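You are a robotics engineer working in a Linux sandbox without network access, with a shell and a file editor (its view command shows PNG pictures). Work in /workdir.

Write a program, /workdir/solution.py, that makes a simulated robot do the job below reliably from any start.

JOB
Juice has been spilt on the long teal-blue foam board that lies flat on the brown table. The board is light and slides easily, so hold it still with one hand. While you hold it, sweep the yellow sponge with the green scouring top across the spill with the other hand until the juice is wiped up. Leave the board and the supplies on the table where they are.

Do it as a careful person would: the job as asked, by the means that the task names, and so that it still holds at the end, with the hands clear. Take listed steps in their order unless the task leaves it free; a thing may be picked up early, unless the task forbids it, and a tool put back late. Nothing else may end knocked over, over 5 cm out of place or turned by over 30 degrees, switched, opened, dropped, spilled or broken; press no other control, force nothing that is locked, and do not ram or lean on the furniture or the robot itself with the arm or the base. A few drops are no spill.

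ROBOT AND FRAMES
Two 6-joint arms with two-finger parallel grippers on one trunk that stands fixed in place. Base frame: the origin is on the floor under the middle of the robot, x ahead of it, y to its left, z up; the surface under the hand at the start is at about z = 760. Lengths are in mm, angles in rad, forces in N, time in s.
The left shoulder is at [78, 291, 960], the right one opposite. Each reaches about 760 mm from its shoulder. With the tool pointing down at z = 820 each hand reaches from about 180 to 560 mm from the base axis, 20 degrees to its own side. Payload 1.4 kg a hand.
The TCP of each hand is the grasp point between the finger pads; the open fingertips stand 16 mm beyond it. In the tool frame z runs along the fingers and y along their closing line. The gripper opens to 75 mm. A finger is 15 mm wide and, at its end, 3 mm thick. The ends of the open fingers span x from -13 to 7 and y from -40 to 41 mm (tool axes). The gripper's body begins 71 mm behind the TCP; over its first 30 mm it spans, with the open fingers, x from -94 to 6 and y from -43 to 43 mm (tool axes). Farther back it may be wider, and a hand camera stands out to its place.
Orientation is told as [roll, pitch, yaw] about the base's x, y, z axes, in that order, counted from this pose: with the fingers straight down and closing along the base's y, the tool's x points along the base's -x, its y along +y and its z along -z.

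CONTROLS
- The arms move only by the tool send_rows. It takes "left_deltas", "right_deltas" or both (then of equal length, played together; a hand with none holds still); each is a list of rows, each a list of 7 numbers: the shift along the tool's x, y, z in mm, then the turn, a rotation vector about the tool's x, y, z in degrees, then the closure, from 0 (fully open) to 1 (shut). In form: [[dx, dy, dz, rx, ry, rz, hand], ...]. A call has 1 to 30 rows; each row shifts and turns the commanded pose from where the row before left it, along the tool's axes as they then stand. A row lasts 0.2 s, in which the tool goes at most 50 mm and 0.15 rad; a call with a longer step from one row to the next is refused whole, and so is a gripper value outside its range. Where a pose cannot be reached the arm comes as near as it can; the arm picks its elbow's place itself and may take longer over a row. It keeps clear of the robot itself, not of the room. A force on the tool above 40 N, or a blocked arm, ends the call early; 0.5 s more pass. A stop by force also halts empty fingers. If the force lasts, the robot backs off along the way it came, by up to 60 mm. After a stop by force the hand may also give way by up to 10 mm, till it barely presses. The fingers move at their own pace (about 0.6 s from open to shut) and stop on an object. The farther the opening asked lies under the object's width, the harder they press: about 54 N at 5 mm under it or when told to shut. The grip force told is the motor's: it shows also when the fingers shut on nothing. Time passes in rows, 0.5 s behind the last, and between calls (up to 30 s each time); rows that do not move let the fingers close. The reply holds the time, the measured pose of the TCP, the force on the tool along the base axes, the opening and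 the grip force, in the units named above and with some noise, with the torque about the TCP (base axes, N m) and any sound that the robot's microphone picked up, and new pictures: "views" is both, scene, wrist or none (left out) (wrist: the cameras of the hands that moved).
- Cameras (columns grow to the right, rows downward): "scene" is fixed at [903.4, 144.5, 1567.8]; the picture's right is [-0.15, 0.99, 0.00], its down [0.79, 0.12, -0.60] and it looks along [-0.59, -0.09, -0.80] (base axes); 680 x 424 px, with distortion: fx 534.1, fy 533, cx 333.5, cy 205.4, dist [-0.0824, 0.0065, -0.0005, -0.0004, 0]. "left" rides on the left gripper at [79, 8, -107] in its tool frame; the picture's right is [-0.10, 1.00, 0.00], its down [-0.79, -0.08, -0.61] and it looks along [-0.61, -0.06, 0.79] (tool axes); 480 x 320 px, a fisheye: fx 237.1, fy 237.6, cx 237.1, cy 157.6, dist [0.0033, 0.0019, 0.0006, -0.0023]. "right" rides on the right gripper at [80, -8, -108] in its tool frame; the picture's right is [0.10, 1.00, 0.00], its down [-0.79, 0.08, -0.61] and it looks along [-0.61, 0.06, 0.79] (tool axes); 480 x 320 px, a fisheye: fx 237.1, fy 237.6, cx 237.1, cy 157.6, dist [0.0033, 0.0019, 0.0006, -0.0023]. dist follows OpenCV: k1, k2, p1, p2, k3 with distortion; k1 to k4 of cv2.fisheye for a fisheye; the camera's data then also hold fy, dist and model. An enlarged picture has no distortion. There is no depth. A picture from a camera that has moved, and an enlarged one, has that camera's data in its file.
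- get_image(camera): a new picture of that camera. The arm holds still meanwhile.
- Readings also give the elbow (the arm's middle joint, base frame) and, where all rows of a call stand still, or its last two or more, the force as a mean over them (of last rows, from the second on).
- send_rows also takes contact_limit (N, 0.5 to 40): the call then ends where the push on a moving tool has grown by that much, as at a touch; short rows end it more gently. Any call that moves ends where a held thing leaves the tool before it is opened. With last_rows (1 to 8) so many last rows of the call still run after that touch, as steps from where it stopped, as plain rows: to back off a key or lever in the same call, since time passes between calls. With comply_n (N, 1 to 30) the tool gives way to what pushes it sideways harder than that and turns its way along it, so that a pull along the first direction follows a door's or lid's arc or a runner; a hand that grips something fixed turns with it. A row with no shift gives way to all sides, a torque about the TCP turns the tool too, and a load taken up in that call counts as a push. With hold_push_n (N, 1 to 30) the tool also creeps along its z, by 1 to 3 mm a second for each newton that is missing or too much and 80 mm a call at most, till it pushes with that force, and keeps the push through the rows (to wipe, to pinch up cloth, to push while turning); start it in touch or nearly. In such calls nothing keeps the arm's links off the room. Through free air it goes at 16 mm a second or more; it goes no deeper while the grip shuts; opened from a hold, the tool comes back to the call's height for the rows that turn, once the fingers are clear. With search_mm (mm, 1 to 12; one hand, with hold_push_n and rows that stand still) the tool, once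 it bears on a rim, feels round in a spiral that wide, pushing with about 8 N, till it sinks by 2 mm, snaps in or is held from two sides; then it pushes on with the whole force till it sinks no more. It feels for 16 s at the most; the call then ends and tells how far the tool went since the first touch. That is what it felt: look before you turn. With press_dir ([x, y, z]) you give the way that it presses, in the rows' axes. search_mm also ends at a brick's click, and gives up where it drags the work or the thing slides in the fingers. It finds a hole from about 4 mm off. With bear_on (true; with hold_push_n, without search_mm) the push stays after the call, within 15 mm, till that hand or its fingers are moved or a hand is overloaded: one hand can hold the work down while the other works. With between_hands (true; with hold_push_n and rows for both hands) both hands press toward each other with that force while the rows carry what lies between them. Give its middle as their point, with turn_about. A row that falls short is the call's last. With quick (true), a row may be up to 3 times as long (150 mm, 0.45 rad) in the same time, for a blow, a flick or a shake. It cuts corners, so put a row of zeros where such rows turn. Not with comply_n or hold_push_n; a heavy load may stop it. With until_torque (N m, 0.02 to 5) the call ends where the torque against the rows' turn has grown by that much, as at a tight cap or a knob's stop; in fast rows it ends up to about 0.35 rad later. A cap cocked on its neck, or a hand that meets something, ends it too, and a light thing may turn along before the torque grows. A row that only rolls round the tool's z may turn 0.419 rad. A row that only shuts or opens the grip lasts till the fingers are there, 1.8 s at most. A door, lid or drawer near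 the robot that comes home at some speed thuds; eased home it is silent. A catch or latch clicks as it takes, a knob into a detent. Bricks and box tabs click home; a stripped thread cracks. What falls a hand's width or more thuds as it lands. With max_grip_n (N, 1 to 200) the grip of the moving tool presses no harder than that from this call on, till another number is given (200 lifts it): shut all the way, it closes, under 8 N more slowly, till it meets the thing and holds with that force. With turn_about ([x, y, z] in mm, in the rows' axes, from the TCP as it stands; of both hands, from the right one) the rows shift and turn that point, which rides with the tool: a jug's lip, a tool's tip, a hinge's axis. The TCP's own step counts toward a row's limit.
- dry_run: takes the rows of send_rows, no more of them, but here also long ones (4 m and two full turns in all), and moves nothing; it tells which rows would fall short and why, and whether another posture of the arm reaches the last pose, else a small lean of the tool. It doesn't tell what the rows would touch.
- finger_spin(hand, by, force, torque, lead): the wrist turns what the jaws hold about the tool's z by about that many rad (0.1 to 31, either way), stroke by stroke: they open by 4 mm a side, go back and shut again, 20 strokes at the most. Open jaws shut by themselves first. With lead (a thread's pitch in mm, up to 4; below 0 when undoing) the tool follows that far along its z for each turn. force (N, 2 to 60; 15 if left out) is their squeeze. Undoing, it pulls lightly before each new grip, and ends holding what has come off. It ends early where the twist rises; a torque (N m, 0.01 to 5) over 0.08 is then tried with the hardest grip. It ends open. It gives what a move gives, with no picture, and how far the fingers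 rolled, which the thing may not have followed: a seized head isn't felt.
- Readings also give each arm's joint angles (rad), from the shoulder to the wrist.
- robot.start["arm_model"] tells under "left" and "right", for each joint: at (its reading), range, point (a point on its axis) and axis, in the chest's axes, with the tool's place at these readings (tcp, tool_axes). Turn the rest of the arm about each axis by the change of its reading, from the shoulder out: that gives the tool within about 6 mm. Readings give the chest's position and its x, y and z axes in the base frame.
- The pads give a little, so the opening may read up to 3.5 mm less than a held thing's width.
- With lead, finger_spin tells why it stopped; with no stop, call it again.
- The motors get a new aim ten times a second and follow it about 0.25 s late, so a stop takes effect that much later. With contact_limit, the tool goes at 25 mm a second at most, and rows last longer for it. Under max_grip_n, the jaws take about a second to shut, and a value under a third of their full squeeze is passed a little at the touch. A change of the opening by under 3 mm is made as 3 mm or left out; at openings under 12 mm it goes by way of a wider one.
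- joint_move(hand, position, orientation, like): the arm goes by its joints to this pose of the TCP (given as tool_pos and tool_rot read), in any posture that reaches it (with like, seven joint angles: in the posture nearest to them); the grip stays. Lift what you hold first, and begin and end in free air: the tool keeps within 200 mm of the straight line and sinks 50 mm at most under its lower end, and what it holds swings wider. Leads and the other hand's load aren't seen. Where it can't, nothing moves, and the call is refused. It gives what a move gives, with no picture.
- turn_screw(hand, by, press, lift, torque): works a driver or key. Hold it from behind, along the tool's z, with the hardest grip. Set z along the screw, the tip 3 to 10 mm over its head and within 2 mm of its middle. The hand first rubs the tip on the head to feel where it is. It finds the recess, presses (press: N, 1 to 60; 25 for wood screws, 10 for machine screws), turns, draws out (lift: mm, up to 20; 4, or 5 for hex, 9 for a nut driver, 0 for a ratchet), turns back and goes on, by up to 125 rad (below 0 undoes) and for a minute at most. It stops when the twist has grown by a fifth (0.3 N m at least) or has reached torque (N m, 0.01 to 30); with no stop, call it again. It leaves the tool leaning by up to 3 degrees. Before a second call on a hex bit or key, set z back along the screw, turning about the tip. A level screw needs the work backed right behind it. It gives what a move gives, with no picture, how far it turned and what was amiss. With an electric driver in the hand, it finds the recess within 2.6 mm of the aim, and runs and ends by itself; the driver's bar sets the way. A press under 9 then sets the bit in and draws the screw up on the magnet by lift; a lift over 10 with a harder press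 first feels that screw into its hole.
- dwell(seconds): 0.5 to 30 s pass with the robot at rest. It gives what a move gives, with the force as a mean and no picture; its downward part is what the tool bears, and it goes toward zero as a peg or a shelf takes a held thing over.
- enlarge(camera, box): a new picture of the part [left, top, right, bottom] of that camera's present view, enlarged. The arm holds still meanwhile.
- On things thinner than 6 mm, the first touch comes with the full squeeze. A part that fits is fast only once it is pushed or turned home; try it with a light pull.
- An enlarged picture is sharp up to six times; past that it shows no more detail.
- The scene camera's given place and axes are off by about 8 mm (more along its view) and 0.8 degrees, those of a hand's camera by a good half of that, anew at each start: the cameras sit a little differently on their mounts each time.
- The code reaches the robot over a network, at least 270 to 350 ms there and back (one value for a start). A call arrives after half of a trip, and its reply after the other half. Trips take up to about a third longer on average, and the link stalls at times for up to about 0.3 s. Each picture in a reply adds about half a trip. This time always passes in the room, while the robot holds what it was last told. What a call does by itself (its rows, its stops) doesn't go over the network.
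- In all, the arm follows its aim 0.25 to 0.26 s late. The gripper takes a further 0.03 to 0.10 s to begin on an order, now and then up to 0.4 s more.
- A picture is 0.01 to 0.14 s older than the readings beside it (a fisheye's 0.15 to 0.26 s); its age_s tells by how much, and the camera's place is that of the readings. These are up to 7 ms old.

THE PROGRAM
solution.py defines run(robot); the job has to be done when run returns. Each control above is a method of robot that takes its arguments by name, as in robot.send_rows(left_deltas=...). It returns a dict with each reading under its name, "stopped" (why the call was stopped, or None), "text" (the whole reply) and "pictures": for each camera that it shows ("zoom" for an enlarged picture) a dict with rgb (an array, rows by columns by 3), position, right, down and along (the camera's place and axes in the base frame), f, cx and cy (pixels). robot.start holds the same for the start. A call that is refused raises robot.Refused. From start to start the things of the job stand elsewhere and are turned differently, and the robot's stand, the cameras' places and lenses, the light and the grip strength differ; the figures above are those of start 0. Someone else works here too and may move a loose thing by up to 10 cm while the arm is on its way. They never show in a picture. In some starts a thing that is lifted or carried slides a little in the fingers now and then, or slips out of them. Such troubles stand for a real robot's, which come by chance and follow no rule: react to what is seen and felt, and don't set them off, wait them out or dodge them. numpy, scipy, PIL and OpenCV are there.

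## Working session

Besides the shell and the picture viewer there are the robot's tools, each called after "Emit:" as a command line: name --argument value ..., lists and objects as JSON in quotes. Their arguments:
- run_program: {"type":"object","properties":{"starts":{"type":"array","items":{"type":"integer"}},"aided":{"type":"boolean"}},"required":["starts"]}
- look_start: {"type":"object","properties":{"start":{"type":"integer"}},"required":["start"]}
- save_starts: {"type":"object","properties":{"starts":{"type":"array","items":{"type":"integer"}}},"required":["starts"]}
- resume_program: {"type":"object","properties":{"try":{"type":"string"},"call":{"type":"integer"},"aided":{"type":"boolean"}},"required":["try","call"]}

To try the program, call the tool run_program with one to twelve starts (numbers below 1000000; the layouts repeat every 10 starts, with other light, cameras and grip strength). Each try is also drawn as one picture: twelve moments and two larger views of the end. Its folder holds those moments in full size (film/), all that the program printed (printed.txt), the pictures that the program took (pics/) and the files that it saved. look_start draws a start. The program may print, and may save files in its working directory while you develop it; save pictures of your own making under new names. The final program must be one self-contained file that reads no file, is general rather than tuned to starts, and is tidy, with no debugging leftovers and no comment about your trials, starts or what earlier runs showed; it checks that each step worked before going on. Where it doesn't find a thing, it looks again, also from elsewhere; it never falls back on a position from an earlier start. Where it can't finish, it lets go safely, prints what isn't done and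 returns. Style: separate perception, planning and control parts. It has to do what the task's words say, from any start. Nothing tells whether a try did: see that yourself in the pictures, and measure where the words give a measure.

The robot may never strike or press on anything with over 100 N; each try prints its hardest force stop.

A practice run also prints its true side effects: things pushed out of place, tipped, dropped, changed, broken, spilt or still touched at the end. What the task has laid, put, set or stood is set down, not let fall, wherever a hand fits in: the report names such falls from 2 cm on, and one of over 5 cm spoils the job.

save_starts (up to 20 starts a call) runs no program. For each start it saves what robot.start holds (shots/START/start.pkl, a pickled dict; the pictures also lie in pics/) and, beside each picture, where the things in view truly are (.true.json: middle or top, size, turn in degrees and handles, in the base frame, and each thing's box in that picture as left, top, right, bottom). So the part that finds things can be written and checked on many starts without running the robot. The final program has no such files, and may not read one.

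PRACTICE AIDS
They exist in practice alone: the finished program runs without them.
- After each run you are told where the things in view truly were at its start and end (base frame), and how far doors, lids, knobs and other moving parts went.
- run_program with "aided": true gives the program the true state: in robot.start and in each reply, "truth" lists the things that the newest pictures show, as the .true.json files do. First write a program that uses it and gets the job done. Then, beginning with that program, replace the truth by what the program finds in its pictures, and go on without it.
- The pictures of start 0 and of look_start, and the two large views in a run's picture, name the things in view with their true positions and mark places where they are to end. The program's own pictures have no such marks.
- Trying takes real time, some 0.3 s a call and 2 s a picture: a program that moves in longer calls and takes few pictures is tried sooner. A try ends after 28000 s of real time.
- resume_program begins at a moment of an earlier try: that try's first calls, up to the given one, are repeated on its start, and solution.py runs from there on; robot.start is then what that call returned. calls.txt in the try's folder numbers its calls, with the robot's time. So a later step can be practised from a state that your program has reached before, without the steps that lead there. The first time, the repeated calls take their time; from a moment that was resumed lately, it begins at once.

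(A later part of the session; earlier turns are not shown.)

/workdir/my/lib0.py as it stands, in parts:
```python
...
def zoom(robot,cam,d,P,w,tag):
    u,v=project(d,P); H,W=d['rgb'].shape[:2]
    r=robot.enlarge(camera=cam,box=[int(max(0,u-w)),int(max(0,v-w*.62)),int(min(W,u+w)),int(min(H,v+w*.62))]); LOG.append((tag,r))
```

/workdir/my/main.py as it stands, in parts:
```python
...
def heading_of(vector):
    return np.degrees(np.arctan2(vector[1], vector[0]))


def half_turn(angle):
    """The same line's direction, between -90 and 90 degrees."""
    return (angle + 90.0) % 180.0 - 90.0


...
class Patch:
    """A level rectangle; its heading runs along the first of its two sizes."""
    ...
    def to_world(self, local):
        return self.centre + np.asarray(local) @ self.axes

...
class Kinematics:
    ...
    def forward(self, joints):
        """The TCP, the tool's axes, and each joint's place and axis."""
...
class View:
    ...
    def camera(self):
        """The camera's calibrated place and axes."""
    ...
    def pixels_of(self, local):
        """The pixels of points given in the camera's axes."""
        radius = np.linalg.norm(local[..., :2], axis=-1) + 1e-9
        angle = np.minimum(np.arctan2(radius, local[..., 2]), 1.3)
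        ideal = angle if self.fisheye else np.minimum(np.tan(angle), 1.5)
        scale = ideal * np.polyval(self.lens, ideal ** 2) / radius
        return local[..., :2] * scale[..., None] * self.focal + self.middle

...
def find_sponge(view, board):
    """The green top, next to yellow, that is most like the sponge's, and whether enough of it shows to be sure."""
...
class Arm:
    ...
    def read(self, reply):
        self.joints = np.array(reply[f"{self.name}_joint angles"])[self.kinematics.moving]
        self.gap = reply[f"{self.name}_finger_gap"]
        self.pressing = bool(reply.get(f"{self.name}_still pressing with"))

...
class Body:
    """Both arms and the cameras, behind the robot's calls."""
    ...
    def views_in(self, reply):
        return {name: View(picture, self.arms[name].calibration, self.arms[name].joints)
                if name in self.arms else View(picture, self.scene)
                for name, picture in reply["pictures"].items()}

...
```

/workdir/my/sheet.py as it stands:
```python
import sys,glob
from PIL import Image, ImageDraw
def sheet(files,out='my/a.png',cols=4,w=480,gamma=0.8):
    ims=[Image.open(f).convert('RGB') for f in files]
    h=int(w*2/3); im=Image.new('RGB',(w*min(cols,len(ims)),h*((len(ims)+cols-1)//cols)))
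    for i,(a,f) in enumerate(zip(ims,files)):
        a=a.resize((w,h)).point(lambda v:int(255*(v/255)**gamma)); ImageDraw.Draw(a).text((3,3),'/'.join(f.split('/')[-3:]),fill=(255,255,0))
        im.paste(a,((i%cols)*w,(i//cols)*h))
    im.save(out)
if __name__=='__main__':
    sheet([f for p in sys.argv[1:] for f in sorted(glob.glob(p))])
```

View /workdir/my/a.png

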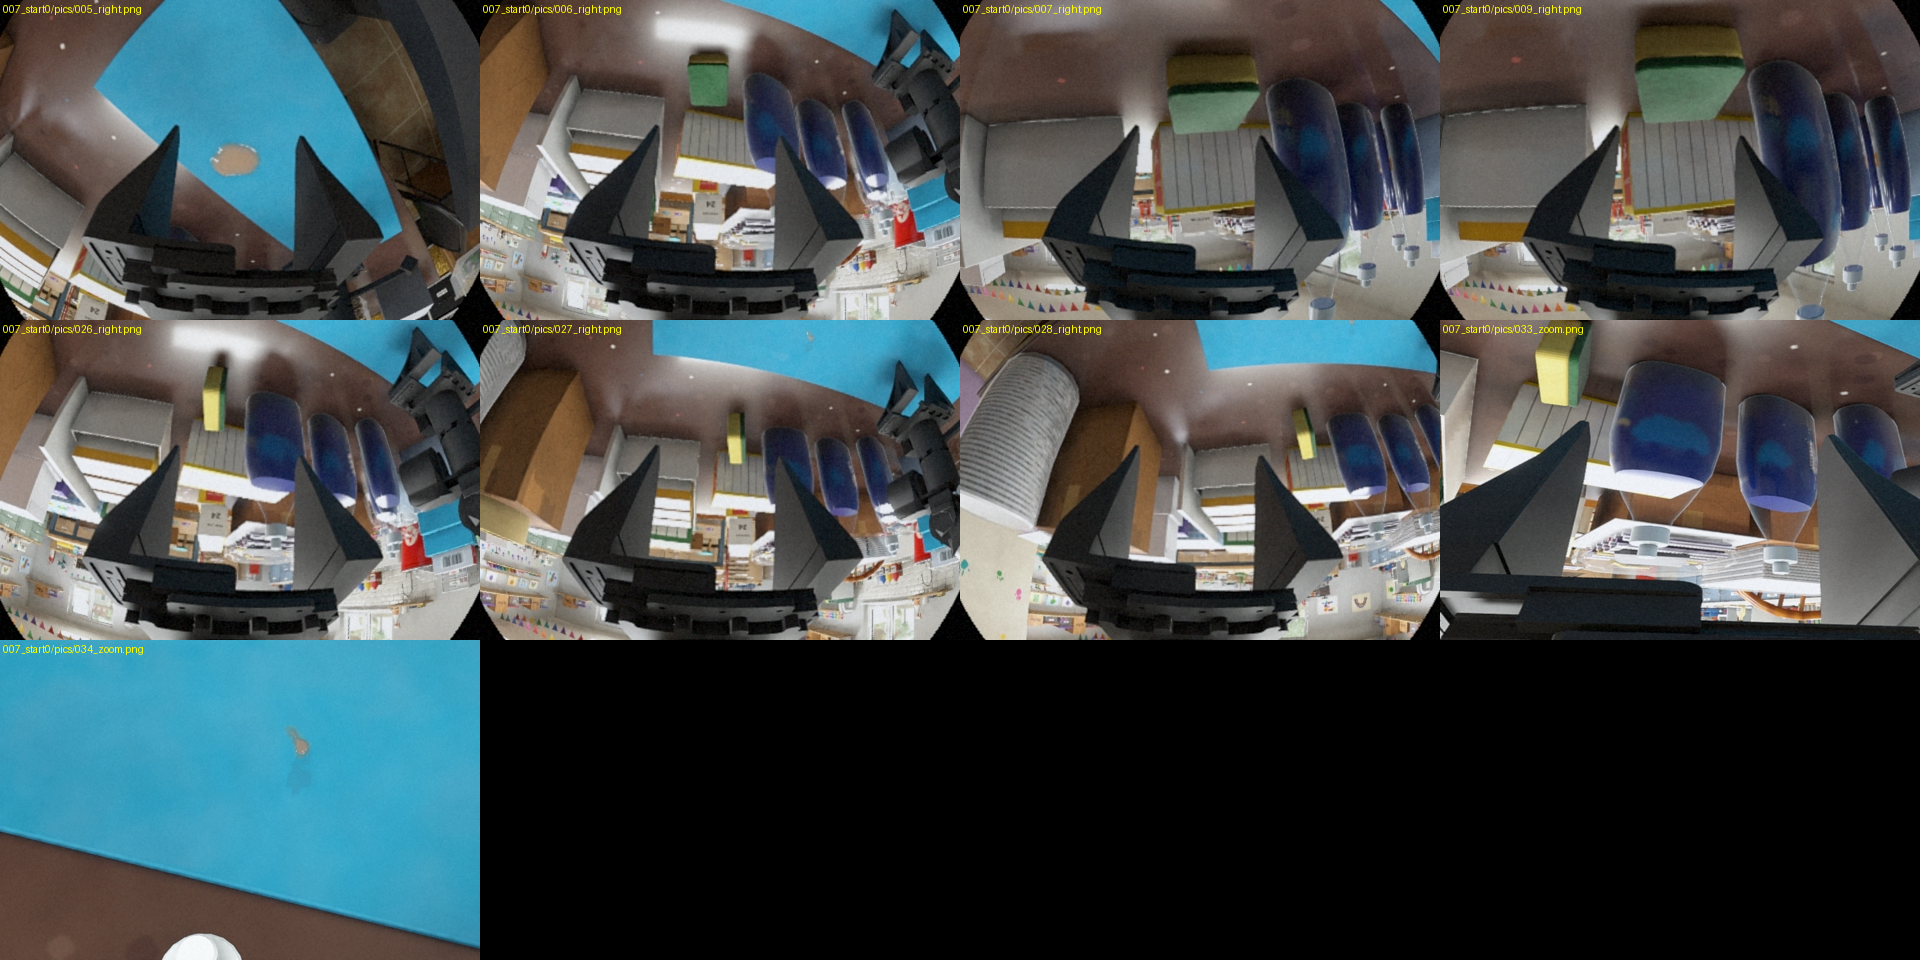

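```bash
cd /workdir; python3 - <<'E'
import pickle,numpy as np
for s,ns in ((5,(10,11,13,14)),(6,(10,11,13,14))):
    L=pickle.load(open(f'runs/007_start{s}/log.pkl','rb'))
    for n in ns:
        r=L[n][2]; print('=====',s,n,L[n][0]); 
        print('\n'.join(l for l in r['text'].split('\n') if not l.startswith(('left','chest','right_wrist','right_finger','right_grip','right_ft'))))
        print({k:v for k,v in r.items() if not k.startswith(('left','right','chest','truth','text','pictures'))})
print(L[0][2]['arm_model']['right'])
E
grep gateway runs/007_start5/trace.txt | head -3;  grep gateway runs/007_start6/trace.txt | head -3
```

```text
===== 5 10 wipe
clock: 33.3
right_tool_pos: [314.4, -40.1, 810.1]
right_tool_rot: [0.065, -0.676, 0.255]
right_joint angles: [0.885, 0.262, 0.0, 2.384, -0.113, 1.89, 0.506]
right_elbow: [115.9, -231.9, 1215.0]
right hand out of reach, approached as far as the arm can: row 15 (row 15: the arm would meet the robot's body; short by 20.0 mm and 0.087 rad)
right joints allow a turn about the tool's z of: [0.0, -2.618]
{'stopped': None, 'clock': 33.3}
===== 5 11 wipe
clock: 34.4
right_tool_pos: [314.1, -39.8, 810.0]
right_tool_rot: [0.065, -0.676, 0.255]
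right_joint angles: [0.885, 0.262, 0.0, 2.384, -0.113, 1.892, 0.506]
right_elbow: [115.9, -231.9, 1215.0]
right hand out of reach, approached as far as the arm can: row 1 (row 1: the arm would meet the robot's body; short by 14.0 mm and 0.0 rad)
right joints allow a turn about the tool's z of: [0.0, -2.618]
{'stopped': None, 'clock': 34.4}
===== 5 13 wipe
clock: 37.5
right_tool_pos: [317.7, -98.1, 810.5]
right_tool_rot: [0.054, -0.674, 0.253]
right_joint angles: [0.74, 0.14, 0.0, 2.553, -0.187, 1.817, 0.386]
right_elbow: [101.8, -261.9, 1221.0]
right joints allow a turn about the tool's z of: [0.175, -2.618]
{'stopped': None, 'clock': 37.5}
===== 5 14 return_sponge
clock: 43.4
right_tool_pos: [461.1, -191.9, 817.5]
right_tool_rot: [-0.007, -0.686, 1.545]
right_joint angles: [0.093, 0.623, 0.0, 1.714, 0.7, 0.89, -1.414]
right_elbow: [233.0, -284.0, 1173.9]
right joints allow a turn about the tool's z of: [3.665, -0.524]
{'stopped': None, 'clock': 43.4}
===== 6 10 wipe
clock: 30.3
right_tool_pos: [564.8, -140.5, 803.9]
right_tool_rot: [-0.016, -0.552, -1.154]
right_joint angles: [0.4, 1.384, 0.0, 0.293, 1.473, 2.122, 1.56]
right_elbow: [317.1, -191.2, 1008.9]
right hand out of reach, approached as far as the arm can: row 6 (row 6: joint 4 at its end (1 is at the shoulder); short by 4.0 mm and 0.0 rad)
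right joints allow a turn about the tool's z of: [0.0, 0.0]
{'stopped': None, 'clock': 30.3}
===== 6 11 wipe
clock: 32.3
right_tool_pos: [571.7, -140.2, 783.2]
right_tool_rot: [-0.004, -0.543, -1.154]
right_joint angles: [0.393, 1.426, 0.0, 0.29, 1.415, 2.114, 1.543]
right_elbow: [320.1, -191.9, 997.9]
right hand out of reach, approached as far as the arm can: row 6 (row 6: the arm can't take that pose from this posture; short by 4.0 mm and 0.0 rad)
right joints allow a turn about the tool's z of: [0.0, 0.0]
{'stopped': None, 'clock': 32.3}
===== 6 13 wipe
clock: 35.6
right_tool_pos: [545.7, -121.1, 781.9]
right_tool_rot: [0.129, -0.597, -1.272]
right_joint angles: [0.468, 1.1, 0.0, 0.963, 1.038, 2.178, 1.686]
right_elbow: [288.1, -184.9, 1079.9]
right joints allow a turn about the tool's z of: [0.349, -0.873]
{'stopped': None, 'clock': 35.6}
===== 6 14 return_sponge
clock: 38.0
right_tool_pos: [476.5, -126.4, 791.5]
right_tool_rot: [0.0, -0.525, -1.506]
right_joint angles: [0.487, 1.007, 0.0, 1.093, 1.274, 2.047, 2.049]
right_elbow: [275.0, -186.0, 1101.0]
right hand out of reach, approached as far as the arm can: row 8 (row 8: joint 6 at its end (1 is at the shoulder); short by 12.0 mm and 0.087 rad)
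right joints allow a turn about the tool's z of: [0.0, -1.047]
{'stopped': None, 'clock': 38.0}
{'at': [0.63931, 0.44454, 0.0, 1.4029, 1.29137, 1.56347, 0.6339], 'range': [[-2.58309, 3.01942], [-1.53589, 2.05949], [0.0, 0.0], [0.03491, 3.05433], [-1.53589, 1.53589], [0.03491, 3.10669], [-2.05949, 2.05949]], 'point': [[60.0, -300.0, -40.9], [76.0, -288.0, 0.0], [76.0, -288.0, 0.0], [167.2, -220.3, 238.3], [369.5, -69.9, 229.1], [401.3, -46.3, 155.2], [369.6, -69.6, 119.8]], 'axis': [[0.0, 0.0, 1.0], [-0.5966, 0.8025, 0.0], [0.0, 0.0, 0.0], [-0.5966, 0.8025, 0.0], [-0.5966, 0.8025, 0.0], [-0.8025, -0.5966, -0.0028], [-0.0021, 0.0075, -1.0]], 'slides': [False, False, False, False, False, False, False], 'tcp': [325.3, -68.8, -11.1], 'tool_axes': [[-1.0, -0.0054, 0.0021], [-0.0054, 1.0, 0.0075], [-0.0021, 0.0075, -1.0]]}
      gateway (0.0s) -> [ 594.2 -238.3  891.1   83.6   38.     0. ]
      gateway (0.0s) -> [296.7 -42.4 806.1  12.   38.    0. ]
      gateway (0.0s) -> [332.1 -53.6 806.1  12.   38.    0. ]
      gateway (0.0s) -> [ 430.9 -151.8  896.7  -68.3   30.    -5. ]
      gateway (0.0s) -> [ 585.3 -115.1  809.5  -67.    30.    -5. ]
      gateway (0.0s) -> [ 585.3 -115.1  809.5  -67.    30.    -5. ]
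```

```bash
cd /workdir; python3 - <<'E'
import pickle,numpy as np
np.set_printoptions(precision=1,suppress=True,linewidth=200)
for s in (0,1,3,9,5,6):
    L=pickle.load(open(f'runs/007_start{s}/log.pkl','rb'))
    print('==',s)
    for i,(tag,kw,r,st) in enumerate(L[:19]):
        for t in r.get('truth') or []:
            if t['name']=='sponge' : print(i,tag,t['centre'],t.get('top_z'),t['corners'])
            if s==0 and t['name']=='dish soap bottle' and t['centre'][1]<100: print('     bottle',t['centre'],t['yaw'])
E
```

```text
== 0
0 start [607.0, -74.0, 776.0] 792.0 [[558.0, -52.0, 777.0], [568.0, -111.0, 763.0], [656.0, -96.0, 763.0], [646.0, -37.0, 763.0]]
     bottle [615.0, 35.0, 889.0] 68.0
1 survey [607.0, -74.0, 776.0] 792.0 [[558.0, -52.0, 777.0], [568.0, -111.0, 763.0], [656.0, -96.0, 763.0], [646.0, -37.0, 763.0]]
     bottle [615.0, 35.0, 889.0] 68.0
2 hold_board [607.0, -74.0, 776.0] 792.0 [[558.0, -52.0, 777.0], [568.0, -111.0, 763.0], [656.0, -96.0, 763.0], [646.0, -37.0, 763.0]]
     bottle [615.0, 35.0, 889.0] 68.0
3 hold_board [607.0, -74.0, 776.0] 792.0 [[558.0, -52.0, 777.0], [568.0, -111.0, 763.0], [656.0, -96.0, 763.0], [646.0, -37.0, 763.0]]
     bottle [615.0, 35.0, 889.0] 68.0
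4 hold_board/check_board [607.0, -74.0, 776.0] 792.0 [[558.0, -52.0, 777.0], [568.0, -111.0, 763.0], [656.0, -96.0, 763.0], [646.0, -37.0, 763.0]]
     bottle [615.0, 35.0, 889.0] 68.0
5 take_sponge/look_for_sponge [607.0, -74.0, 776.0] 792.0 [[558.0, -52.0, 777.0], [568.0, -111.0, 763.0], [656.0, -96.0, 763.0], [646.0, -37.0, 763.0]]
     bottle [615.0, 35.0, 889.0] 68.0
6 take_sponge [607.0, -74.0, 776.0] 792.0 [[558.0, -52.0, 777.0], [568.0, -111.0, 763.0], [656.0, -96.0, 763.0], [646.0, -37.0, 763.0]]
     bottle [615.0, 35.0, 889.0] 68.0
7 take_sponge [607.0, -74.0, 776.0] 792.0 [[558.0, -52.0, 777.0], [568.0, -111.0, 763.0], [656.0, -96.0, 763.0], [646.0, -37.0, 763.0]]
     bottle [615.0, 35.0, 889.0] 68.0
8 take_sponge/close_on [621.0, -60.0, 795.0] 830.0 [[574.0, -81.0, 816.0], [663.0, -89.0, 816.0], [667.0, -39.0, 774.0], [578.0, -31.0, 774.0]]
     bottle [615.0, 35.0, 889.0] 68.0
9 take_sponge/close_on [620.0, -62.0, 795.0] 830.0 [[574.0, -39.0, 773.0], [576.0, -88.0, 817.0], [665.0, -85.0, 817.0], [664.0, -36.0, 773.0]]
     bottle [615.0, 35.0, 889.0] 68.0
10 take_sponge/close_on [621.0, -78.0, 794.0] 828.0 [[572.0, -67.0, 777.0], [577.0, -103.0, 811.0], [669.0, -89.0, 810.0], [665.0, -54.0, 778.0]]
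     bottle [615.0, 35.0, 889.0] 68.0
11 wipe [426.0, -96.0, 813.0] 846.0 [[378.0, -107.0, 833.0], [471.0, -115.0, 795.0], [474.0, -84.0, 833.0], [381.0, -77.0, 831.0]]
     bottle [615.0, 35.0, 889.0] 68.0
12 wipe [432.0, -33.0, 795.0] 829.0 [[386.0, -50.0, 779.0], [478.0, -55.0, 781.0], [480.0, -21.0, 816.0], [387.0, -10.0, 808.0]]
     bottle [615.0, 35.0, 889.0] 68.0
13 wipe [443.0, -49.0, 796.0] 831.0 [[395.0, -63.0, 813.0], [487.0, -69.0, 816.0], [492.0, -36.0, 781.0], [398.0, -27.0, 779.0]]
     bottle [615.0, 35.0, 889.0] 68.0
14 return_sponge [621.0, -80.0, 793.0] 827.0 [[571.0, -70.0, 777.0], [578.0, -105.0, 811.0], [669.0, -91.0, 808.0], [664.0, -55.0, 776.0]]
     bottle [630.0, 29.0, 889.0] 88.0
15 return_sponge [618.0, -75.0, 793.0] 825.0 [[570.0, -67.0, 811.0], [575.0, -97.0, 773.0], [667.0, -82.0, 774.0], [662.0, -53.0, 812.0]]
     bottle [630.0, 29.0, 889.0] 88.0
16 recover [618.0, -75.0, 793.0] 825.0 [[570.0, -67.0, 811.0], [575.0, -97.0, 773.0], [667.0, -82.0, 774.0], [662.0, -53.0, 812.0]]
     bottle [630.0, 29.0, 889.0] 88.0
17 take_sponge/look_for_sponge [618.0, -75.0, 793.0] 825.0 [[570.0, -67.0, 811.0], [575.0, -97.0, 773.0], [667.0, -82.0, 774.0], [662.0, -53.0, 812.0]]
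     bottle [630.0, 29.0, 889.0] 88.0
18 take_sponge/look_for_sponge [618.0, -75.0, 793.0] 825.0 [[570.0, -67.0, 811.0], [575.0, -97.0, 773.0], [667.0, -82.0, 774.0], [662.0, -53.0, 812.0]]
     bottle [630.0, 29.0, 889.0] 88.0
== 1
0 start [509.0, -257.0, 776.0] 792.0 [[457.0, -273.0, 763.0], [543.0, -299.0, 777.0], [561.0, -241.0, 763.0], [475.0, -215.0, 763.0]]
1 survey [509.0, -257.0, 776.0] 792.0 [[457.0, -273.0, 763.0], [543.0, -299.0, 777.0], [561.0, -241.0, 763.0], [475.0, -215.0, 763.0]]
2 hold_board [509.0, -257.0, 776.0] 792.0 [[457.0, -273.0, 763.0], [543.0, -299.0, 777.0], [561.0, -241.0, 763.0], [475.0, -215.0, 763.0]]
3 hold_board [509.0, -257.0, 776.0] 792.0 [[457.0, -273.0, 763.0], [543.0, -299.0, 777.0], [561.0, -241.0, 763.0], [475.0, -215.0, 763.0]]
4 hold_board/check_board [509.0, -257.0, 776.0] 792.0 [[457.0, -273.0, 763.0], [543.0, -299.0, 777.0], [561.0, -241.0, 763.0], [475.0, -215.0, 763.0]]
5 take_sponge/look_for_sponge [509.0, -257.0, 776.0] 792.0 [[457.0, -273.0, 763.0], [543.0, -299.0, 777.0], [561.0, -241.0, 763.0], [475.0, -215.0, 763.0]]
6 take_sponge [509.0, -257.0, 776.0] 792.0 [[457.0, -273.0, 763.0], [543.0, -299.0, 777.0], [561.0, -241.0, 763.0], [475.0, -215.0, 763.0]]
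7 take_sponge/close_on [509.0, -257.0, 776.0] 792.0 [[457.0, -273.0, 763.0], [543.0, -299.0, 777.0], [561.0, -241.0, 763.0], [475.0, -215.0, 763.0]]
8 take_sponge/close_on [509.0, -258.0, 776.0] 792.0 [[457.0, -274.0, 777.0], [543.0, -299.0, 789.0], [560.0, -242.0, 777.0], [474.0, -216.0, 789.0]]
9 take_sponge/close_on [508.0, -263.0, 777.0] 795.0 [[457.0, -280.0, 765.0], [538.0, -305.0, 764.0], [557.0, -245.0, 767.0], [476.0, -220.0, 765.0]]
10 wipe [387.0, -33.0, 786.0] 809.0 [[333.0, -28.0, 779.0], [370.0, -82.0, 794.0], [439.0, -35.0, 794.0], [403.0, 18.0, 782.0]]
11 wipe [394.0, 39.0, 781.0] 800.0 [[340.0, 39.0, 768.0], [380.0, -9.0, 781.0], [447.0, 38.0, 768.0], [409.0, 89.0, 774.0]]
12 wipe [394.0, 53.0, 781.0] 799.0 [[340.0, 56.0, 771.0], [376.0, 5.0, 781.0], [445.0, 47.0, 767.0], [413.0, 101.0, 769.0]]
13 wipe [396.0, 33.0, 782.0] 804.0 [[343.0, 35.0, 775.0], [382.0, -18.0, 788.0], [448.0, 31.0, 790.0], [409.0, 83.0, 780.0]]
14 return_sponge [506.0, -264.0, 777.0] 795.0 [[457.0, -282.0, 765.0], [535.0, -308.0, 765.0], [555.0, -247.0, 766.0], [475.0, -221.0, 765.0]]
15 return_sponge [506.0, -264.0, 776.0] 792.0 [[454.0, -279.0, 789.0], [540.0, -306.0, 777.0], [558.0, -248.0, 763.0], [472.0, -222.0, 763.0]]
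16 inspect [506.0, -264.0, 776.0] 792.0 [[454.0, -279.0, 789.0], [540.0, -306.0, 777.0], [558.0, -248.0, 763.0], [472.0, -222.0, 763.0]]
17  [506.0, -264.0, 776.0] 792.0 [[454.0, -279.0, 789.0], [540.0, -306.0, 777.0], [558.0, -248.0, 763.0], [472.0, -222.0, 763.0]]
18  [506.0, -264.0, 776.0] 792.0 [[454.0, -279.0, 789.0], [540.0, -306.0, 777.0], [558.0, -248.0, 763.0], [472.0, -222.0, 763.0]]
== 3
0 start [523.0, -231.0, 776.0] 792.0 [[473.0, -211.0, 763.0], [524.0, -285.0, 763.0], [573.0, -251.0, 763.0], [523.0, -177.0, 777.0]]
1 survey [523.0, -231.0, 776.0] 792.0 [[473.0, -211.0, 763.0], [524.0, -285.0, 763.0], [573.0, -251.0, 763.0], [523.0, -177.0, 777.0]]
2 hold_board [523.0, -231.0, 776.0] 792.0 [[473.0, -211.0, 763.0], [524.0, -285.0, 763.0], [573.0, -251.0, 763.0], [523.0, -177.0, 777.0]]
3 hold_board [523.0, -231.0, 776.0] 792.0 [[473.0, -211.0, 763.0], [524.0, -285.0, 763.0], [573.0, -251.0, 763.0], [523.0, -177.0, 777.0]]
4 hold_board/check_board [523.0, -231.0, 776.0] 792.0 [[473.0, -211.0, 763.0], [524.0, -285.0, 763.0], [573.0, -251.0, 763.0], [523.0, -177.0, 777.0]]
5 take_sponge/look_for_sponge [523.0, -231.0, 776.0] 792.0 [[473.0, -211.0, 763.0], [524.0, -285.0, 763.0], [573.0, -251.0, 763.0], [523.0, -177.0, 777.0]]
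6 take_sponge [523.0, -231.0, 776.0] 792.0 [[473.0, -211.0, 763.0], [524.0, -285.0, 763.0], [573.0, -251.0, 763.0], [523.0, -177.0, 777.0]]
7 take_sponge/close_on [523.0, -231.0, 776.0] 792.0 [[473.0, -211.0, 763.0], [524.0, -285.0, 763.0], [573.0, -251.0, 763.0], [523.0, -177.0, 777.0]]
8 take_sponge/close_on [523.0, -231.0, 776.0] 792.0 [[473.0, -211.0, 763.0], [524.0, -285.0, 763.0], [573.0, -251.0, 763.0], [523.0, -177.0, 777.0]]
9 take_sponge/close_on [528.0, -228.0, 777.0] 794.0 [[477.0, -211.0, 765.0], [525.0, -280.0, 766.0], [577.0, -244.0, 766.0], [529.0, -175.0, 764.0]]
10 wipe [447.0, -23.0, 787.0] 807.0 [[394.0, -28.0, 775.0], [438.0, -76.0, 777.0], [498.0, -20.0, 777.0], [454.0, 27.0, 776.0]]
11 wipe [454.0, 36.0, 781.0] 800.0 [[401.0, 29.0, 793.0], [445.0, -17.0, 772.0], [505.0, 39.0, 773.0], [463.0, 86.0, 768.0]]
12 wipe [464.0, 80.0, 781.0] 799.0 [[410.0, 75.0, 769.0], [452.0, 29.0, 793.0], [515.0, 83.0, 771.0], [472.0, 129.0, 770.0]]
13 wipe [461.0, 38.0, 782.0] 802.0 [[408.0, 36.0, 771.0], [448.0, -13.0, 792.0], [514.0, 43.0, 772.0], [469.0, 88.0, 776.0]]
14 return_sponge [528.0, -228.0, 778.0] 796.0 [[478.0, -211.0, 766.0], [524.0, -280.0, 767.0], [577.0, -244.0, 767.0], [531.0, -175.0, 766.0]]
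15 return_sponge [525.0, -228.0, 776.0] 792.0 [[475.0, -209.0, 789.0], [528.0, -282.0, 763.0], [576.0, -246.0, 789.0], [523.0, -174.0, 777.0]]
16 inspect [525.0, -228.0, 776.0] 792.0 [[475.0, -209.0, 789.0], [528.0, -282.0, 763.0], [576.0, -246.0, 789.0], [523.0, -174.0, 777.0]]
17  [525.0, -228.0, 776.0] 792.0 [[475.0, -209.0, 789.0], [528.0, -282.0, 763.0], [576.0, -246.0, 789.0], [523.0, -174.0, 777.0]]
18  [525.0, -228.0, 776.0] 792.0 [[475.0, -209.0, 789.0], [528.0, -282.0, 763.0], [576.0, -246.0, 789.0], [523.0, -174.0, 777.0]]
== 9
0 start [650.0, -76.0, 776.0] 792.0 [[604.0, -48.0, 763.0], [607.0, -108.0, 763.0], [696.0, -104.0, 789.0], [693.0, -44.0, 763.0]]
1 survey [650.0, -76.0, 776.0] 792.0 [[604.0, -48.0, 763.0], [607.0, -108.0, 763.0], [696.0, -104.0, 789.0], [693.0, -44.0, 763.0]]
2 hold_board [650.0, -76.0, 776.0] 792.0 [[604.0, -48.0, 763.0], [607.0, -108.0, 763.0], [696.0, -104.0, 789.0], [693.0, -44.0, 763.0]]
3 hold_board [650.0, -76.0, 776.0] 792.0 [[604.0, -48.0, 763.0], [607.0, -108.0, 763.0], [696.0, -104.0, 789.0], [693.0, -44.0, 763.0]]
4 hold_board/check_board [650.0, -76.0, 776.0] 792.0 [[604.0, -48.0, 763.0], [607.0, -108.0, 763.0], [696.0, -104.0, 789.0], [693.0, -44.0, 763.0]]
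5 take_sponge/look_for_sponge [650.0, -76.0, 776.0] 792.0 [[604.0, -48.0, 763.0], [607.0, -108.0, 763.0], [696.0, -104.0, 789.0], [693.0, -44.0, 763.0]]
6 take_sponge [650.0, -76.0, 776.0] 792.0 [[604.0, -48.0, 763.0], [607.0, -108.0, 763.0], [696.0, -104.0, 789.0], [693.0, -44.0, 763.0]]
7 take_sponge/close_on [650.0, -76.0, 776.0] 792.0 [[604.0, -48.0, 763.0], [607.0, -108.0, 763.0], [696.0, -104.0, 789.0], [693.0, -44.0, 763.0]]
8 take_sponge/close_on [650.0, -76.0, 776.0] 792.0 [[604.0, -48.0, 763.0], [607.0, -108.0, 763.0], [696.0, -104.0, 789.0], [693.0, -44.0, 763.0]]
9 take_sponge/close_on [653.0, -75.0, 778.0] 796.0 [[609.0, -45.0, 764.0], [611.0, -108.0, 766.0], [695.0, -106.0, 768.0], [692.0, -42.0, 767.0]]
10 wipe [481.0, -74.0, 795.0] 817.0 [[434.0, -48.0, 804.0], [444.0, -112.0, 787.0], [526.0, -101.0, 789.0], [516.0, -38.0, 780.0]]
11 wipe [484.0, -24.0, 781.0] 801.0 [[438.0, 2.0, 792.0], [446.0, -62.0, 772.0], [528.0, -51.0, 775.0], [521.0, 10.0, 781.0]]
12 wipe [498.0, 26.0, 781.0] 800.0 [[451.0, 53.0, 768.0], [458.0, -9.0, 794.0], [543.0, 0.0, 772.0], [532.0, 62.0, 770.0]]
13 wipe [495.0, -22.0, 782.0] 799.0 [[449.0, 4.0, 769.0], [456.0, -58.0, 793.0], [542.0, -46.0, 771.0], [529.0, 16.0, 772.0]]
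14 return_sponge [655.0, -74.0, 778.0] 797.0 [[611.0, -45.0, 790.0], [614.0, -107.0, 766.0], [697.0, -104.0, 768.0], [693.0, -40.0, 766.0]]
15 return_sponge [653.0, -76.0, 776.0] 792.0 [[605.0, -52.0, 789.0], [611.0, -111.0, 789.0], [701.0, -101.0, 763.0], [694.0, -41.0, 789.0]]
16 inspect [653.0, -76.0, 776.0] 792.0 [[605.0, -52.0, 789.0], [611.0, -111.0, 789.0], [701.0, -101.0, 763.0], [694.0, -41.0, 789.0]]
17  [653.0, -76.0, 776.0] 792.0 [[605.0, -52.0, 789.0], [611.0, -111.0, 789.0], [701.0, -101.0, 763.0], [694.0, -41.0, 789.0]]
18  [653.0, -76.0, 776.0] 792.0 [[605.0, -52.0, 789.0], [611.0, -111.0, 789.0], [701.0, -101.0, 763.0], [694.0, -41.0, 789.0]]
== 5
0 start [572.0, -150.0, 776.0] 792.0 [[537.0, -191.0, 763.0], [597.0, -198.0, 763.0], [607.0, -109.0, 789.0], [547.0, -102.0, 763.0]]
1 survey [572.0, -150.0, 776.0] 792.0 [[537.0, -191.0, 763.0], [597.0, -198.0, 763.0], [607.0, -109.0, 789.0], [547.0, -102.0, 763.0]]
2 hold_board [572.0, -150.0, 776.0] 792.0 [[537.0, -191.0, 763.0], [597.0, -198.0, 763.0], [607.0, -109.0, 789.0], [547.0, -102.0, 763.0]]
3 hold_board [572.0, -150.0, 776.0] 792.0 [[537.0, -191.0, 763.0], [597.0, -198.0, 763.0], [607.0, -109.0, 789.0], [547.0, -102.0, 763.0]]
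4 hold_board/check_board [572.0, -150.0, 776.0] 792.0 [[537.0, -191.0, 763.0], [597.0, -198.0, 763.0], [607.0, -109.0, 789.0], [547.0, -102.0, 763.0]]
5 take_sponge/look_for_sponge [572.0, -150.0, 776.0] 792.0 [[537.0, -191.0, 763.0], [597.0, -198.0, 763.0], [607.0, -109.0, 789.0], [547.0, -102.0, 763.0]]
6 take_sponge [572.0, -150.0, 776.0] 792.0 [[537.0, -191.0, 763.0], [597.0, -198.0, 763.0], [607.0, -109.0, 789.0], [547.0, -102.0, 763.0]]
7 take_sponge/close_on [572.0, -150.0, 776.0] 792.0 [[537.0, -191.0, 763.0], [597.0, -198.0, 763.0], [607.0, -109.0, 789.0], [547.0, -102.0, 763.0]]
8 take_sponge/close_on [572.0, -150.0, 776.0] 792.0 [[537.0, -191.0, 763.0], [597.0, -198.0, 763.0], [607.0, -109.0, 789.0], [547.0, -102.0, 763.0]]
9 take_sponge/close_on [575.0, -149.0, 778.0] 796.0 [[539.0, -188.0, 765.0], [603.0, -194.0, 766.0], [611.0, -111.0, 768.0], [548.0, -105.0, 766.0]]
10 wipe [318.0, -50.0, 792.0] 812.0 [[268.0, -31.0, 779.0], [287.0, -93.0, 780.0], [366.0, -69.0, 782.0], [348.0, -7.0, 781.0]]
11 wipe [318.0, -50.0, 792.0] 812.0 [[268.0, -31.0, 779.0], [287.0, -93.0, 780.0], [366.0, -69.0, 782.0], [348.0, -7.0, 781.0]]
12 wipe [318.0, -50.0, 792.0] 812.0 [[268.0, -31.0, 779.0], [287.0, -93.0, 780.0], [366.0, -69.0, 782.0], [348.0, -7.0, 781.0]]
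13 wipe [319.0, -106.0, 792.0] 812.0 [[270.0, -87.0, 780.0], [288.0, -149.0, 780.0], [367.0, -125.0, 782.0], [350.0, -64.0, 781.0]]
14 return_sponge [461.0, -192.0, 802.0] 821.0 [[429.0, -151.0, 791.0], [428.0, -234.0, 789.0], [492.0, -234.0, 789.0], [493.0, -152.0, 791.0]]
15 return_sponge [461.0, -191.0, 781.0] 796.0 [[431.0, -147.0, 768.0], [432.0, -236.0, 794.0], [492.0, -236.0, 794.0], [491.0, -146.0, 782.0]]
16 recover [461.0, -191.0, 781.0] 796.0 [[431.0, -147.0, 768.0], [432.0, -236.0, 794.0], [492.0, -236.0, 794.0], [491.0, -146.0, 782.0]]
17 take_sponge/look_for_sponge [461.0, -191.0, 781.0] 796.0 [[431.0, -147.0, 768.0], [432.0, -236.0, 794.0], [492.0, -236.0, 794.0], [491.0, -146.0, 782.0]]
18 take_sponge [461.0, -191.0, 781.0] 796.0 [[431.0, -147.0, 768.0], [432.0, -236.0, 794.0], [492.0, -236.0, 794.0], [491.0, -146.0, 782.0]]
== 6
0 start [487.0, -205.0, 776.0] 792.0 [[442.0, -175.0, 777.0], [477.0, -258.0, 789.0], [532.0, -234.0, 763.0], [497.0, -152.0, 763.0]]
1 survey [487.0, -205.0, 776.0] 792.0 [[442.0, -175.0, 777.0], [477.0, -258.0, 789.0], [532.0, -234.0, 763.0], [497.0, -152.0, 763.0]]
2 hold_board [487.0, -205.0, 776.0] 792.0 [[442.0, -175.0, 777.0], [477.0, -258.0, 789.0], [532.0, -234.0, 763.0], [497.0, -152.0, 763.0]]
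3 hold_board [487.0, -205.0, 776.0] 792.0 [[442.0, -175.0, 777.0], [477.0, -258.0, 789.0], [532.0, -234.0, 763.0], [497.0, -152.0, 763.0]]
4 hold_board/check_board [487.0, -205.0, 776.0] 792.0 [[442.0, -175.0, 777.0], [477.0, -258.0, 789.0], [532.0, -234.0, 763.0], [497.0, -152.0, 763.0]]
5 take_sponge/look_for_sponge [487.0, -205.0, 776.0] 792.0 [[442.0, -175.0, 777.0], [477.0, -258.0, 789.0], [532.0, -234.0, 763.0], [497.0, -152.0, 763.0]]
6 take_sponge [487.0, -205.0, 776.0] 792.0 [[442.0, -175.0, 777.0], [477.0, -258.0, 789.0], [532.0, -234.0, 763.0], [497.0, -152.0, 763.0]]
7 take_sponge/close_on [487.0, -205.0, 776.0] 792.0 [[442.0, -175.0, 777.0], [477.0, -258.0, 789.0], [532.0, -234.0, 763.0], [497.0, -152.0, 763.0]]
8 take_sponge/close_on [487.0, -205.0, 776.0] 792.0 [[442.0, -175.0, 777.0], [477.0, -258.0, 789.0], [532.0, -234.0, 763.0], [497.0, -152.0, 763.0]]
9 take_sponge/close_on [487.0, -206.0, 778.0] 796.0 [[441.0, -178.0, 790.0], [473.0, -255.0, 767.0], [532.0, -231.0, 768.0], [499.0, -155.0, 766.0]]
10 wipe [571.0, -133.0, 800.0] 822.0 [[524.0, -105.0, 809.0], [558.0, -181.0, 787.0], [617.0, -157.0, 793.0], [584.0, -81.0, 792.0]]
11 wipe [568.0, -132.0, 776.0] 793.0 [[522.0, -105.0, 764.0], [555.0, -181.0, 765.0], [612.0, -159.0, 764.0], [579.0, -80.0, 765.0]]
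12 wipe [568.0, -132.0, 776.0] 793.0 [[522.0, -105.0, 764.0], [555.0, -181.0, 765.0], [612.0, -159.0, 764.0], [579.0, -80.0, 765.0]]
13 wipe [547.0, -120.0, 776.0] 796.0 [[502.0, -92.0, 786.0], [536.0, -170.0, 763.0], [592.0, -146.0, 770.0], [562.0, -69.0, 766.0]]
14 return_sponge [476.0, -120.0, 778.0] 798.0 [[441.0, -79.0, 788.0], [449.0, -162.0, 764.0], [511.0, -158.0, 771.0], [505.0, -75.0, 770.0]]
15 return_sponge [476.0, -120.0, 776.0] 793.0 [[442.0, -79.0, 789.0], [449.0, -162.0, 763.0], [510.0, -159.0, 766.0], [505.0, -74.0, 765.0]]
16 return_sponge [477.0, -119.0, 776.0] 792.0 [[444.0, -76.0, 789.0], [450.0, -166.0, 789.0], [509.0, -162.0, 789.0], [504.0, -72.0, 763.0]]
17 recover [477.0, -119.0, 776.0] 792.0 [[444.0, -76.0, 789.0], [450.0, -166.0, 789.0], [509.0, -162.0, 789.0], [504.0, -72.0, 763.0]]
18 take_sponge/look_for_sponge [477.0, -119.0, 776.0] 792.0 [[444.0, -76.0, 789.0], [450.0, -166.0, 789.0], [509.0, -162.0, 789.0], [504.0, -72.0, 763.0]]
```

```bash
cd /workdir; python3 - <<'E'
import pickle,numpy as np,sys,glob
sys.path.insert(0,'my')
from sheet import sheet
np.set_printoptions(precision=1,suppress=True,linewidth=200)
for s in (0,1,3,9):
    L=pickle.load(open(f'runs/007_start{s}/log.pkl','rb'))
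    print(s,[ (L[i][2]['clock'],L[i][2]['right_tool_pos']) for i in (1,2,3)])
f=[]
for s in (1,3,9):
    r=sorted(glob.glob(f'runs/007_start{s}/pics/*right.png')); z=sorted(glob.glob(f'runs/007_start{s}/pics/*zoom.png'))
    f+=[r[4],r[-1]]+z
sheet(f,gamma=1)
E
```

```text
0 [(3.4, [326.5, -88.6, 903.9]), (6.8, [326.4, -88.5, 903.8]), (9.2, [326.3, -88.5, 903.7])]
1 [(3.8, [296.2, -31.6, 899.4]), (7.4, [296.3, -31.4, 899.4]), (9.9, [296.3, -31.3, 899.4])]
3 [(3.7, [350.9, -20.6, 904.0]), (7.2, [351.0, -20.4, 904.0]), (9.6, [351.0, -20.3, 904.0])]
9 [(3.5, [380.8, -63.9, 901.1]), (7.0, [380.8, -63.8, 901.1]), (9.4, [380.8, -63.7, 901.1])]
```

View /workdir/my/a.png

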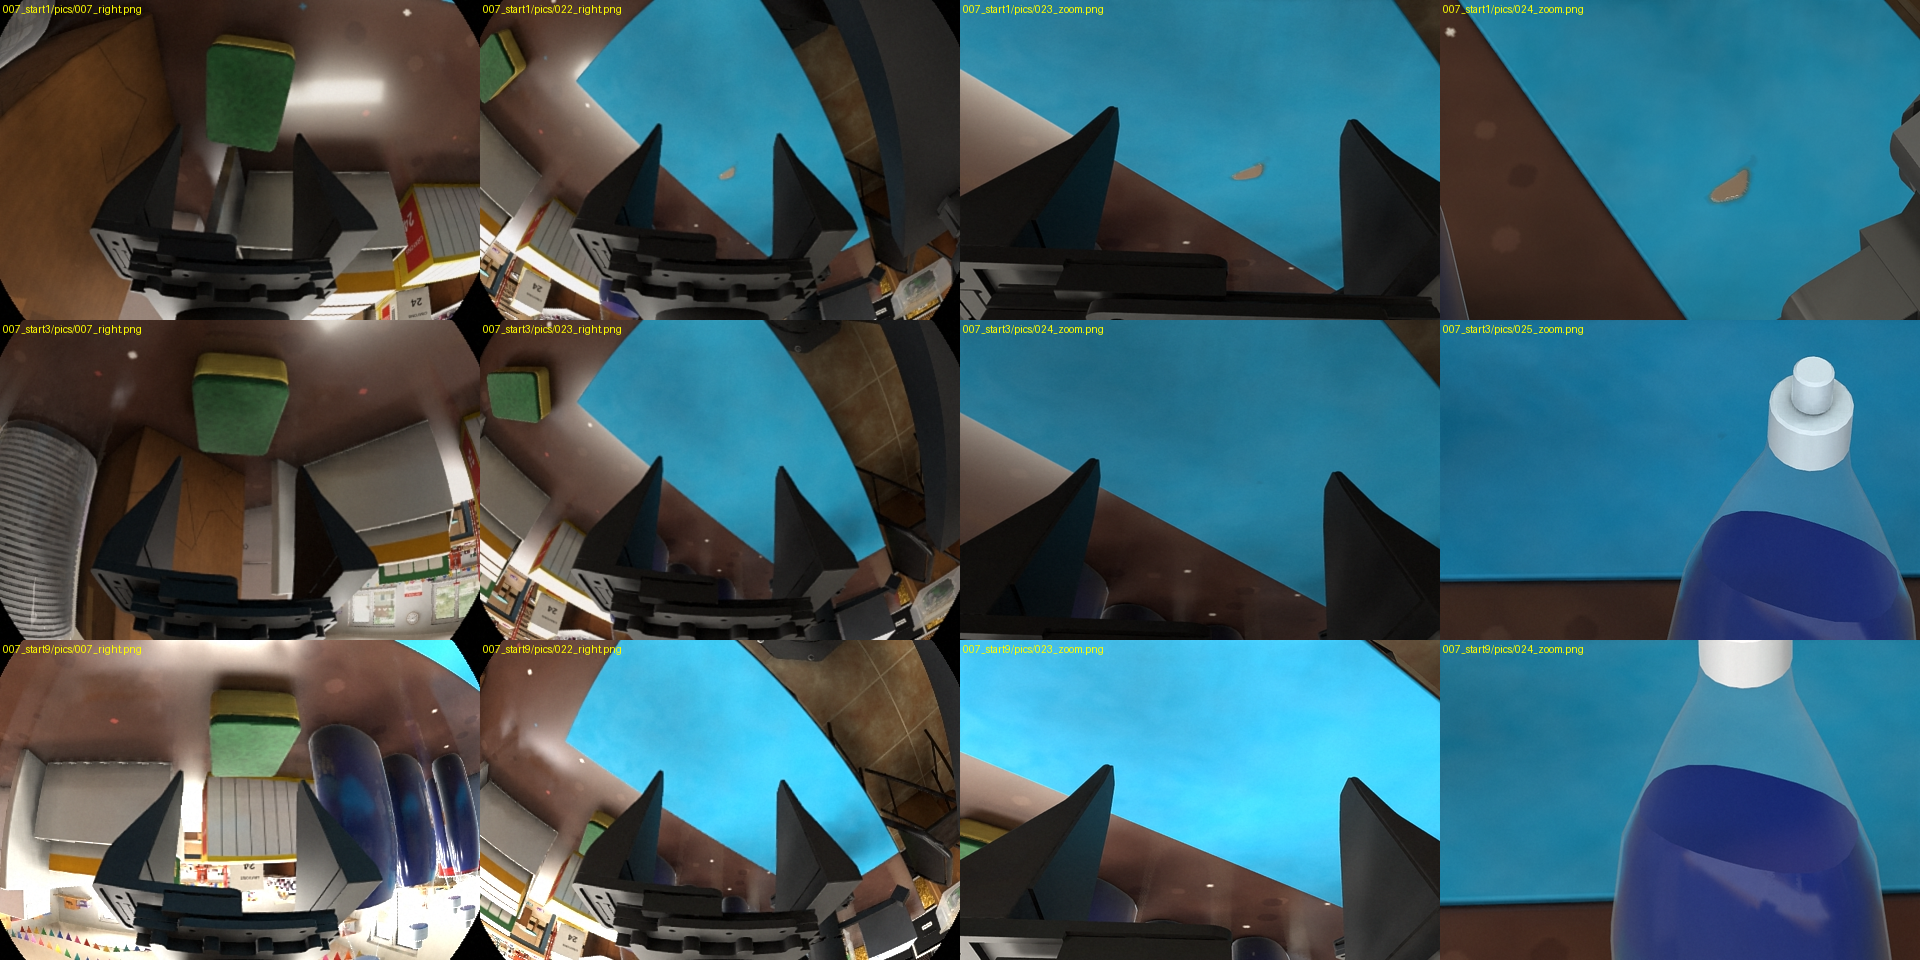

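```bash
cd /workdir; cat > my/rep.py <<'E'
import pickle,numpy as np,cv2,sys
import main as M
np.set_printoptions(precision=1,suppress=True,linewidth=200)
class R: pass
def load(run):
    L=pickle.load(open(f'/workdir/runs/{run}/log.pkl','rb')); r=R(); r.start=L[0][2]; return L,M.Body(r)
def view(L,body,i,cam='right',cal=None):
    tag,kw,r,st=L[i]; j=i
    while 'right_joint angles' not in L[j][2]: j-=1
    for n,a in body.arms.items():
        a.read(L[j][2])
        if st is not None: a.calibration.values=(st if cal is None else L[cal][3])[n][1].copy()
    return body.views_in(r)[cam]
def true(L,i,name):
    while True:
        for t in L[i][2].get('truth') or []:
            if t['name']==name:
                if name=='sponge':
                    C=np.array(t['corners'])[:,:2]; e=max([C[1]-C[0],C[2]-C[1]],key=np.linalg.norm)
                    return M.Patch(np.array(t['centre'][:2]),M.half_turn(M.heading_of(e)),M.SPONGE_SIZE)
                return M.Patch(np.array(t['centre'][:2]),t['yaw'],np.array(t['size'][:2]))
        i-=1
def proj(v,P):
    o,a=v.camera(); return v.pixels_of((np.asarray(P,float)-o)@a)
E
cat > my/c9.py <<'E'
from rep import *
ims=[]
for s,i in ((0,6),(0,7),(1,6),(3,6),(9,6),(5,6)):
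    L,b=load(f'007_start{s}'); v=view(L,b,i); B=true(L,0,'teal foam board'); S=true(L,i,'sponge'); a=b.arms['right']
    sp,w=M.find_sponge(v,B)
    im=cv2.resize(L[i][2]['pictures']['right']['rgb'],None,fx=3,fy=3,interpolation=cv2.INTER_CUBIC)
    im=(255*(im/255)**.7).astype(np.uint8)
    def dot(P,c):
        for u in proj(v,P): cv2.circle(im,tuple(((u+.5)*3).astype(int)),2,c,-1)
    g=np.array([[x,y] for x in np.linspace(-1,1,10) for y in (-1,1)]+[[y,x] for x in np.linspace(-1,1,10) for y in (-1,1)])*M.SPONGE_SIZE/2
    dot(np.c_[sp.to_world(g),np.full(len(g),792)],(255,0,0))
    t,ax,_,_=a.kinematics.forward(a.joints+a.calibration.joint_offsets); t=t[0]; ax=ax[0]
    dot([t+ax@[x,y,z] for x in (5,) for y in (-37.5,37.5) for z in np.arange(14.5,90,8)],(255,255,0))
    print(s,i,sp.centre-S.centre,round(sp.heading-S.heading,1),a.calibration.values[:3],np.degrees(a.calibration.values[3:]))
    ims.append(im[0:600,360:1080])
cv2.imwrite('my/a.png',np.vstack([np.hstack(ims[:3]),np.hstack(ims[3:])])[...,::-1])
E
python3 my/c9.py
```

```text
0 6 [18.6  4.6] -0.8 [-0.7  0.2 -4.4] [ 0.4 -0.5 -0.  -0.1  0.4 -0.8  1.7 -0.8 -1.9]
0 7 [8.  0.2] -1.0 [-0.7  0.2 -4.4] [ 0.4 -0.5 -0.  -0.1  0.4 -0.8  1.7 -0.8 -1.9]
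1 6 [ -9.5 -12.3] -1.0 [-0.7 -0.9 -2. ] [ 0.  -0.   0.  -0.9 -0.4  0.7  1.9  0.9 -1. ]
3 6 [-11.1   0.6] -0.2 [-2.1 -2.7 -5. ] [ 0.3 -0.2 -0.  -0.7  0.   1.   1.6 -1.5 -0.5]
9 6 [ 7.2 -7. ] -1.3 [-3.   0.3 -2.5] [ 0.1 -0.2 -0.1 -0.4 -0.1 -0.3  1.   0.7 -1.9]
5 6 [-5.9 -4.1] 0.7 [-0.8 -0.6 -3.7] [ 0.2 -0.3 -0.1 -0.1  0.1  0.3  1.7  1.3 -1.5]
```

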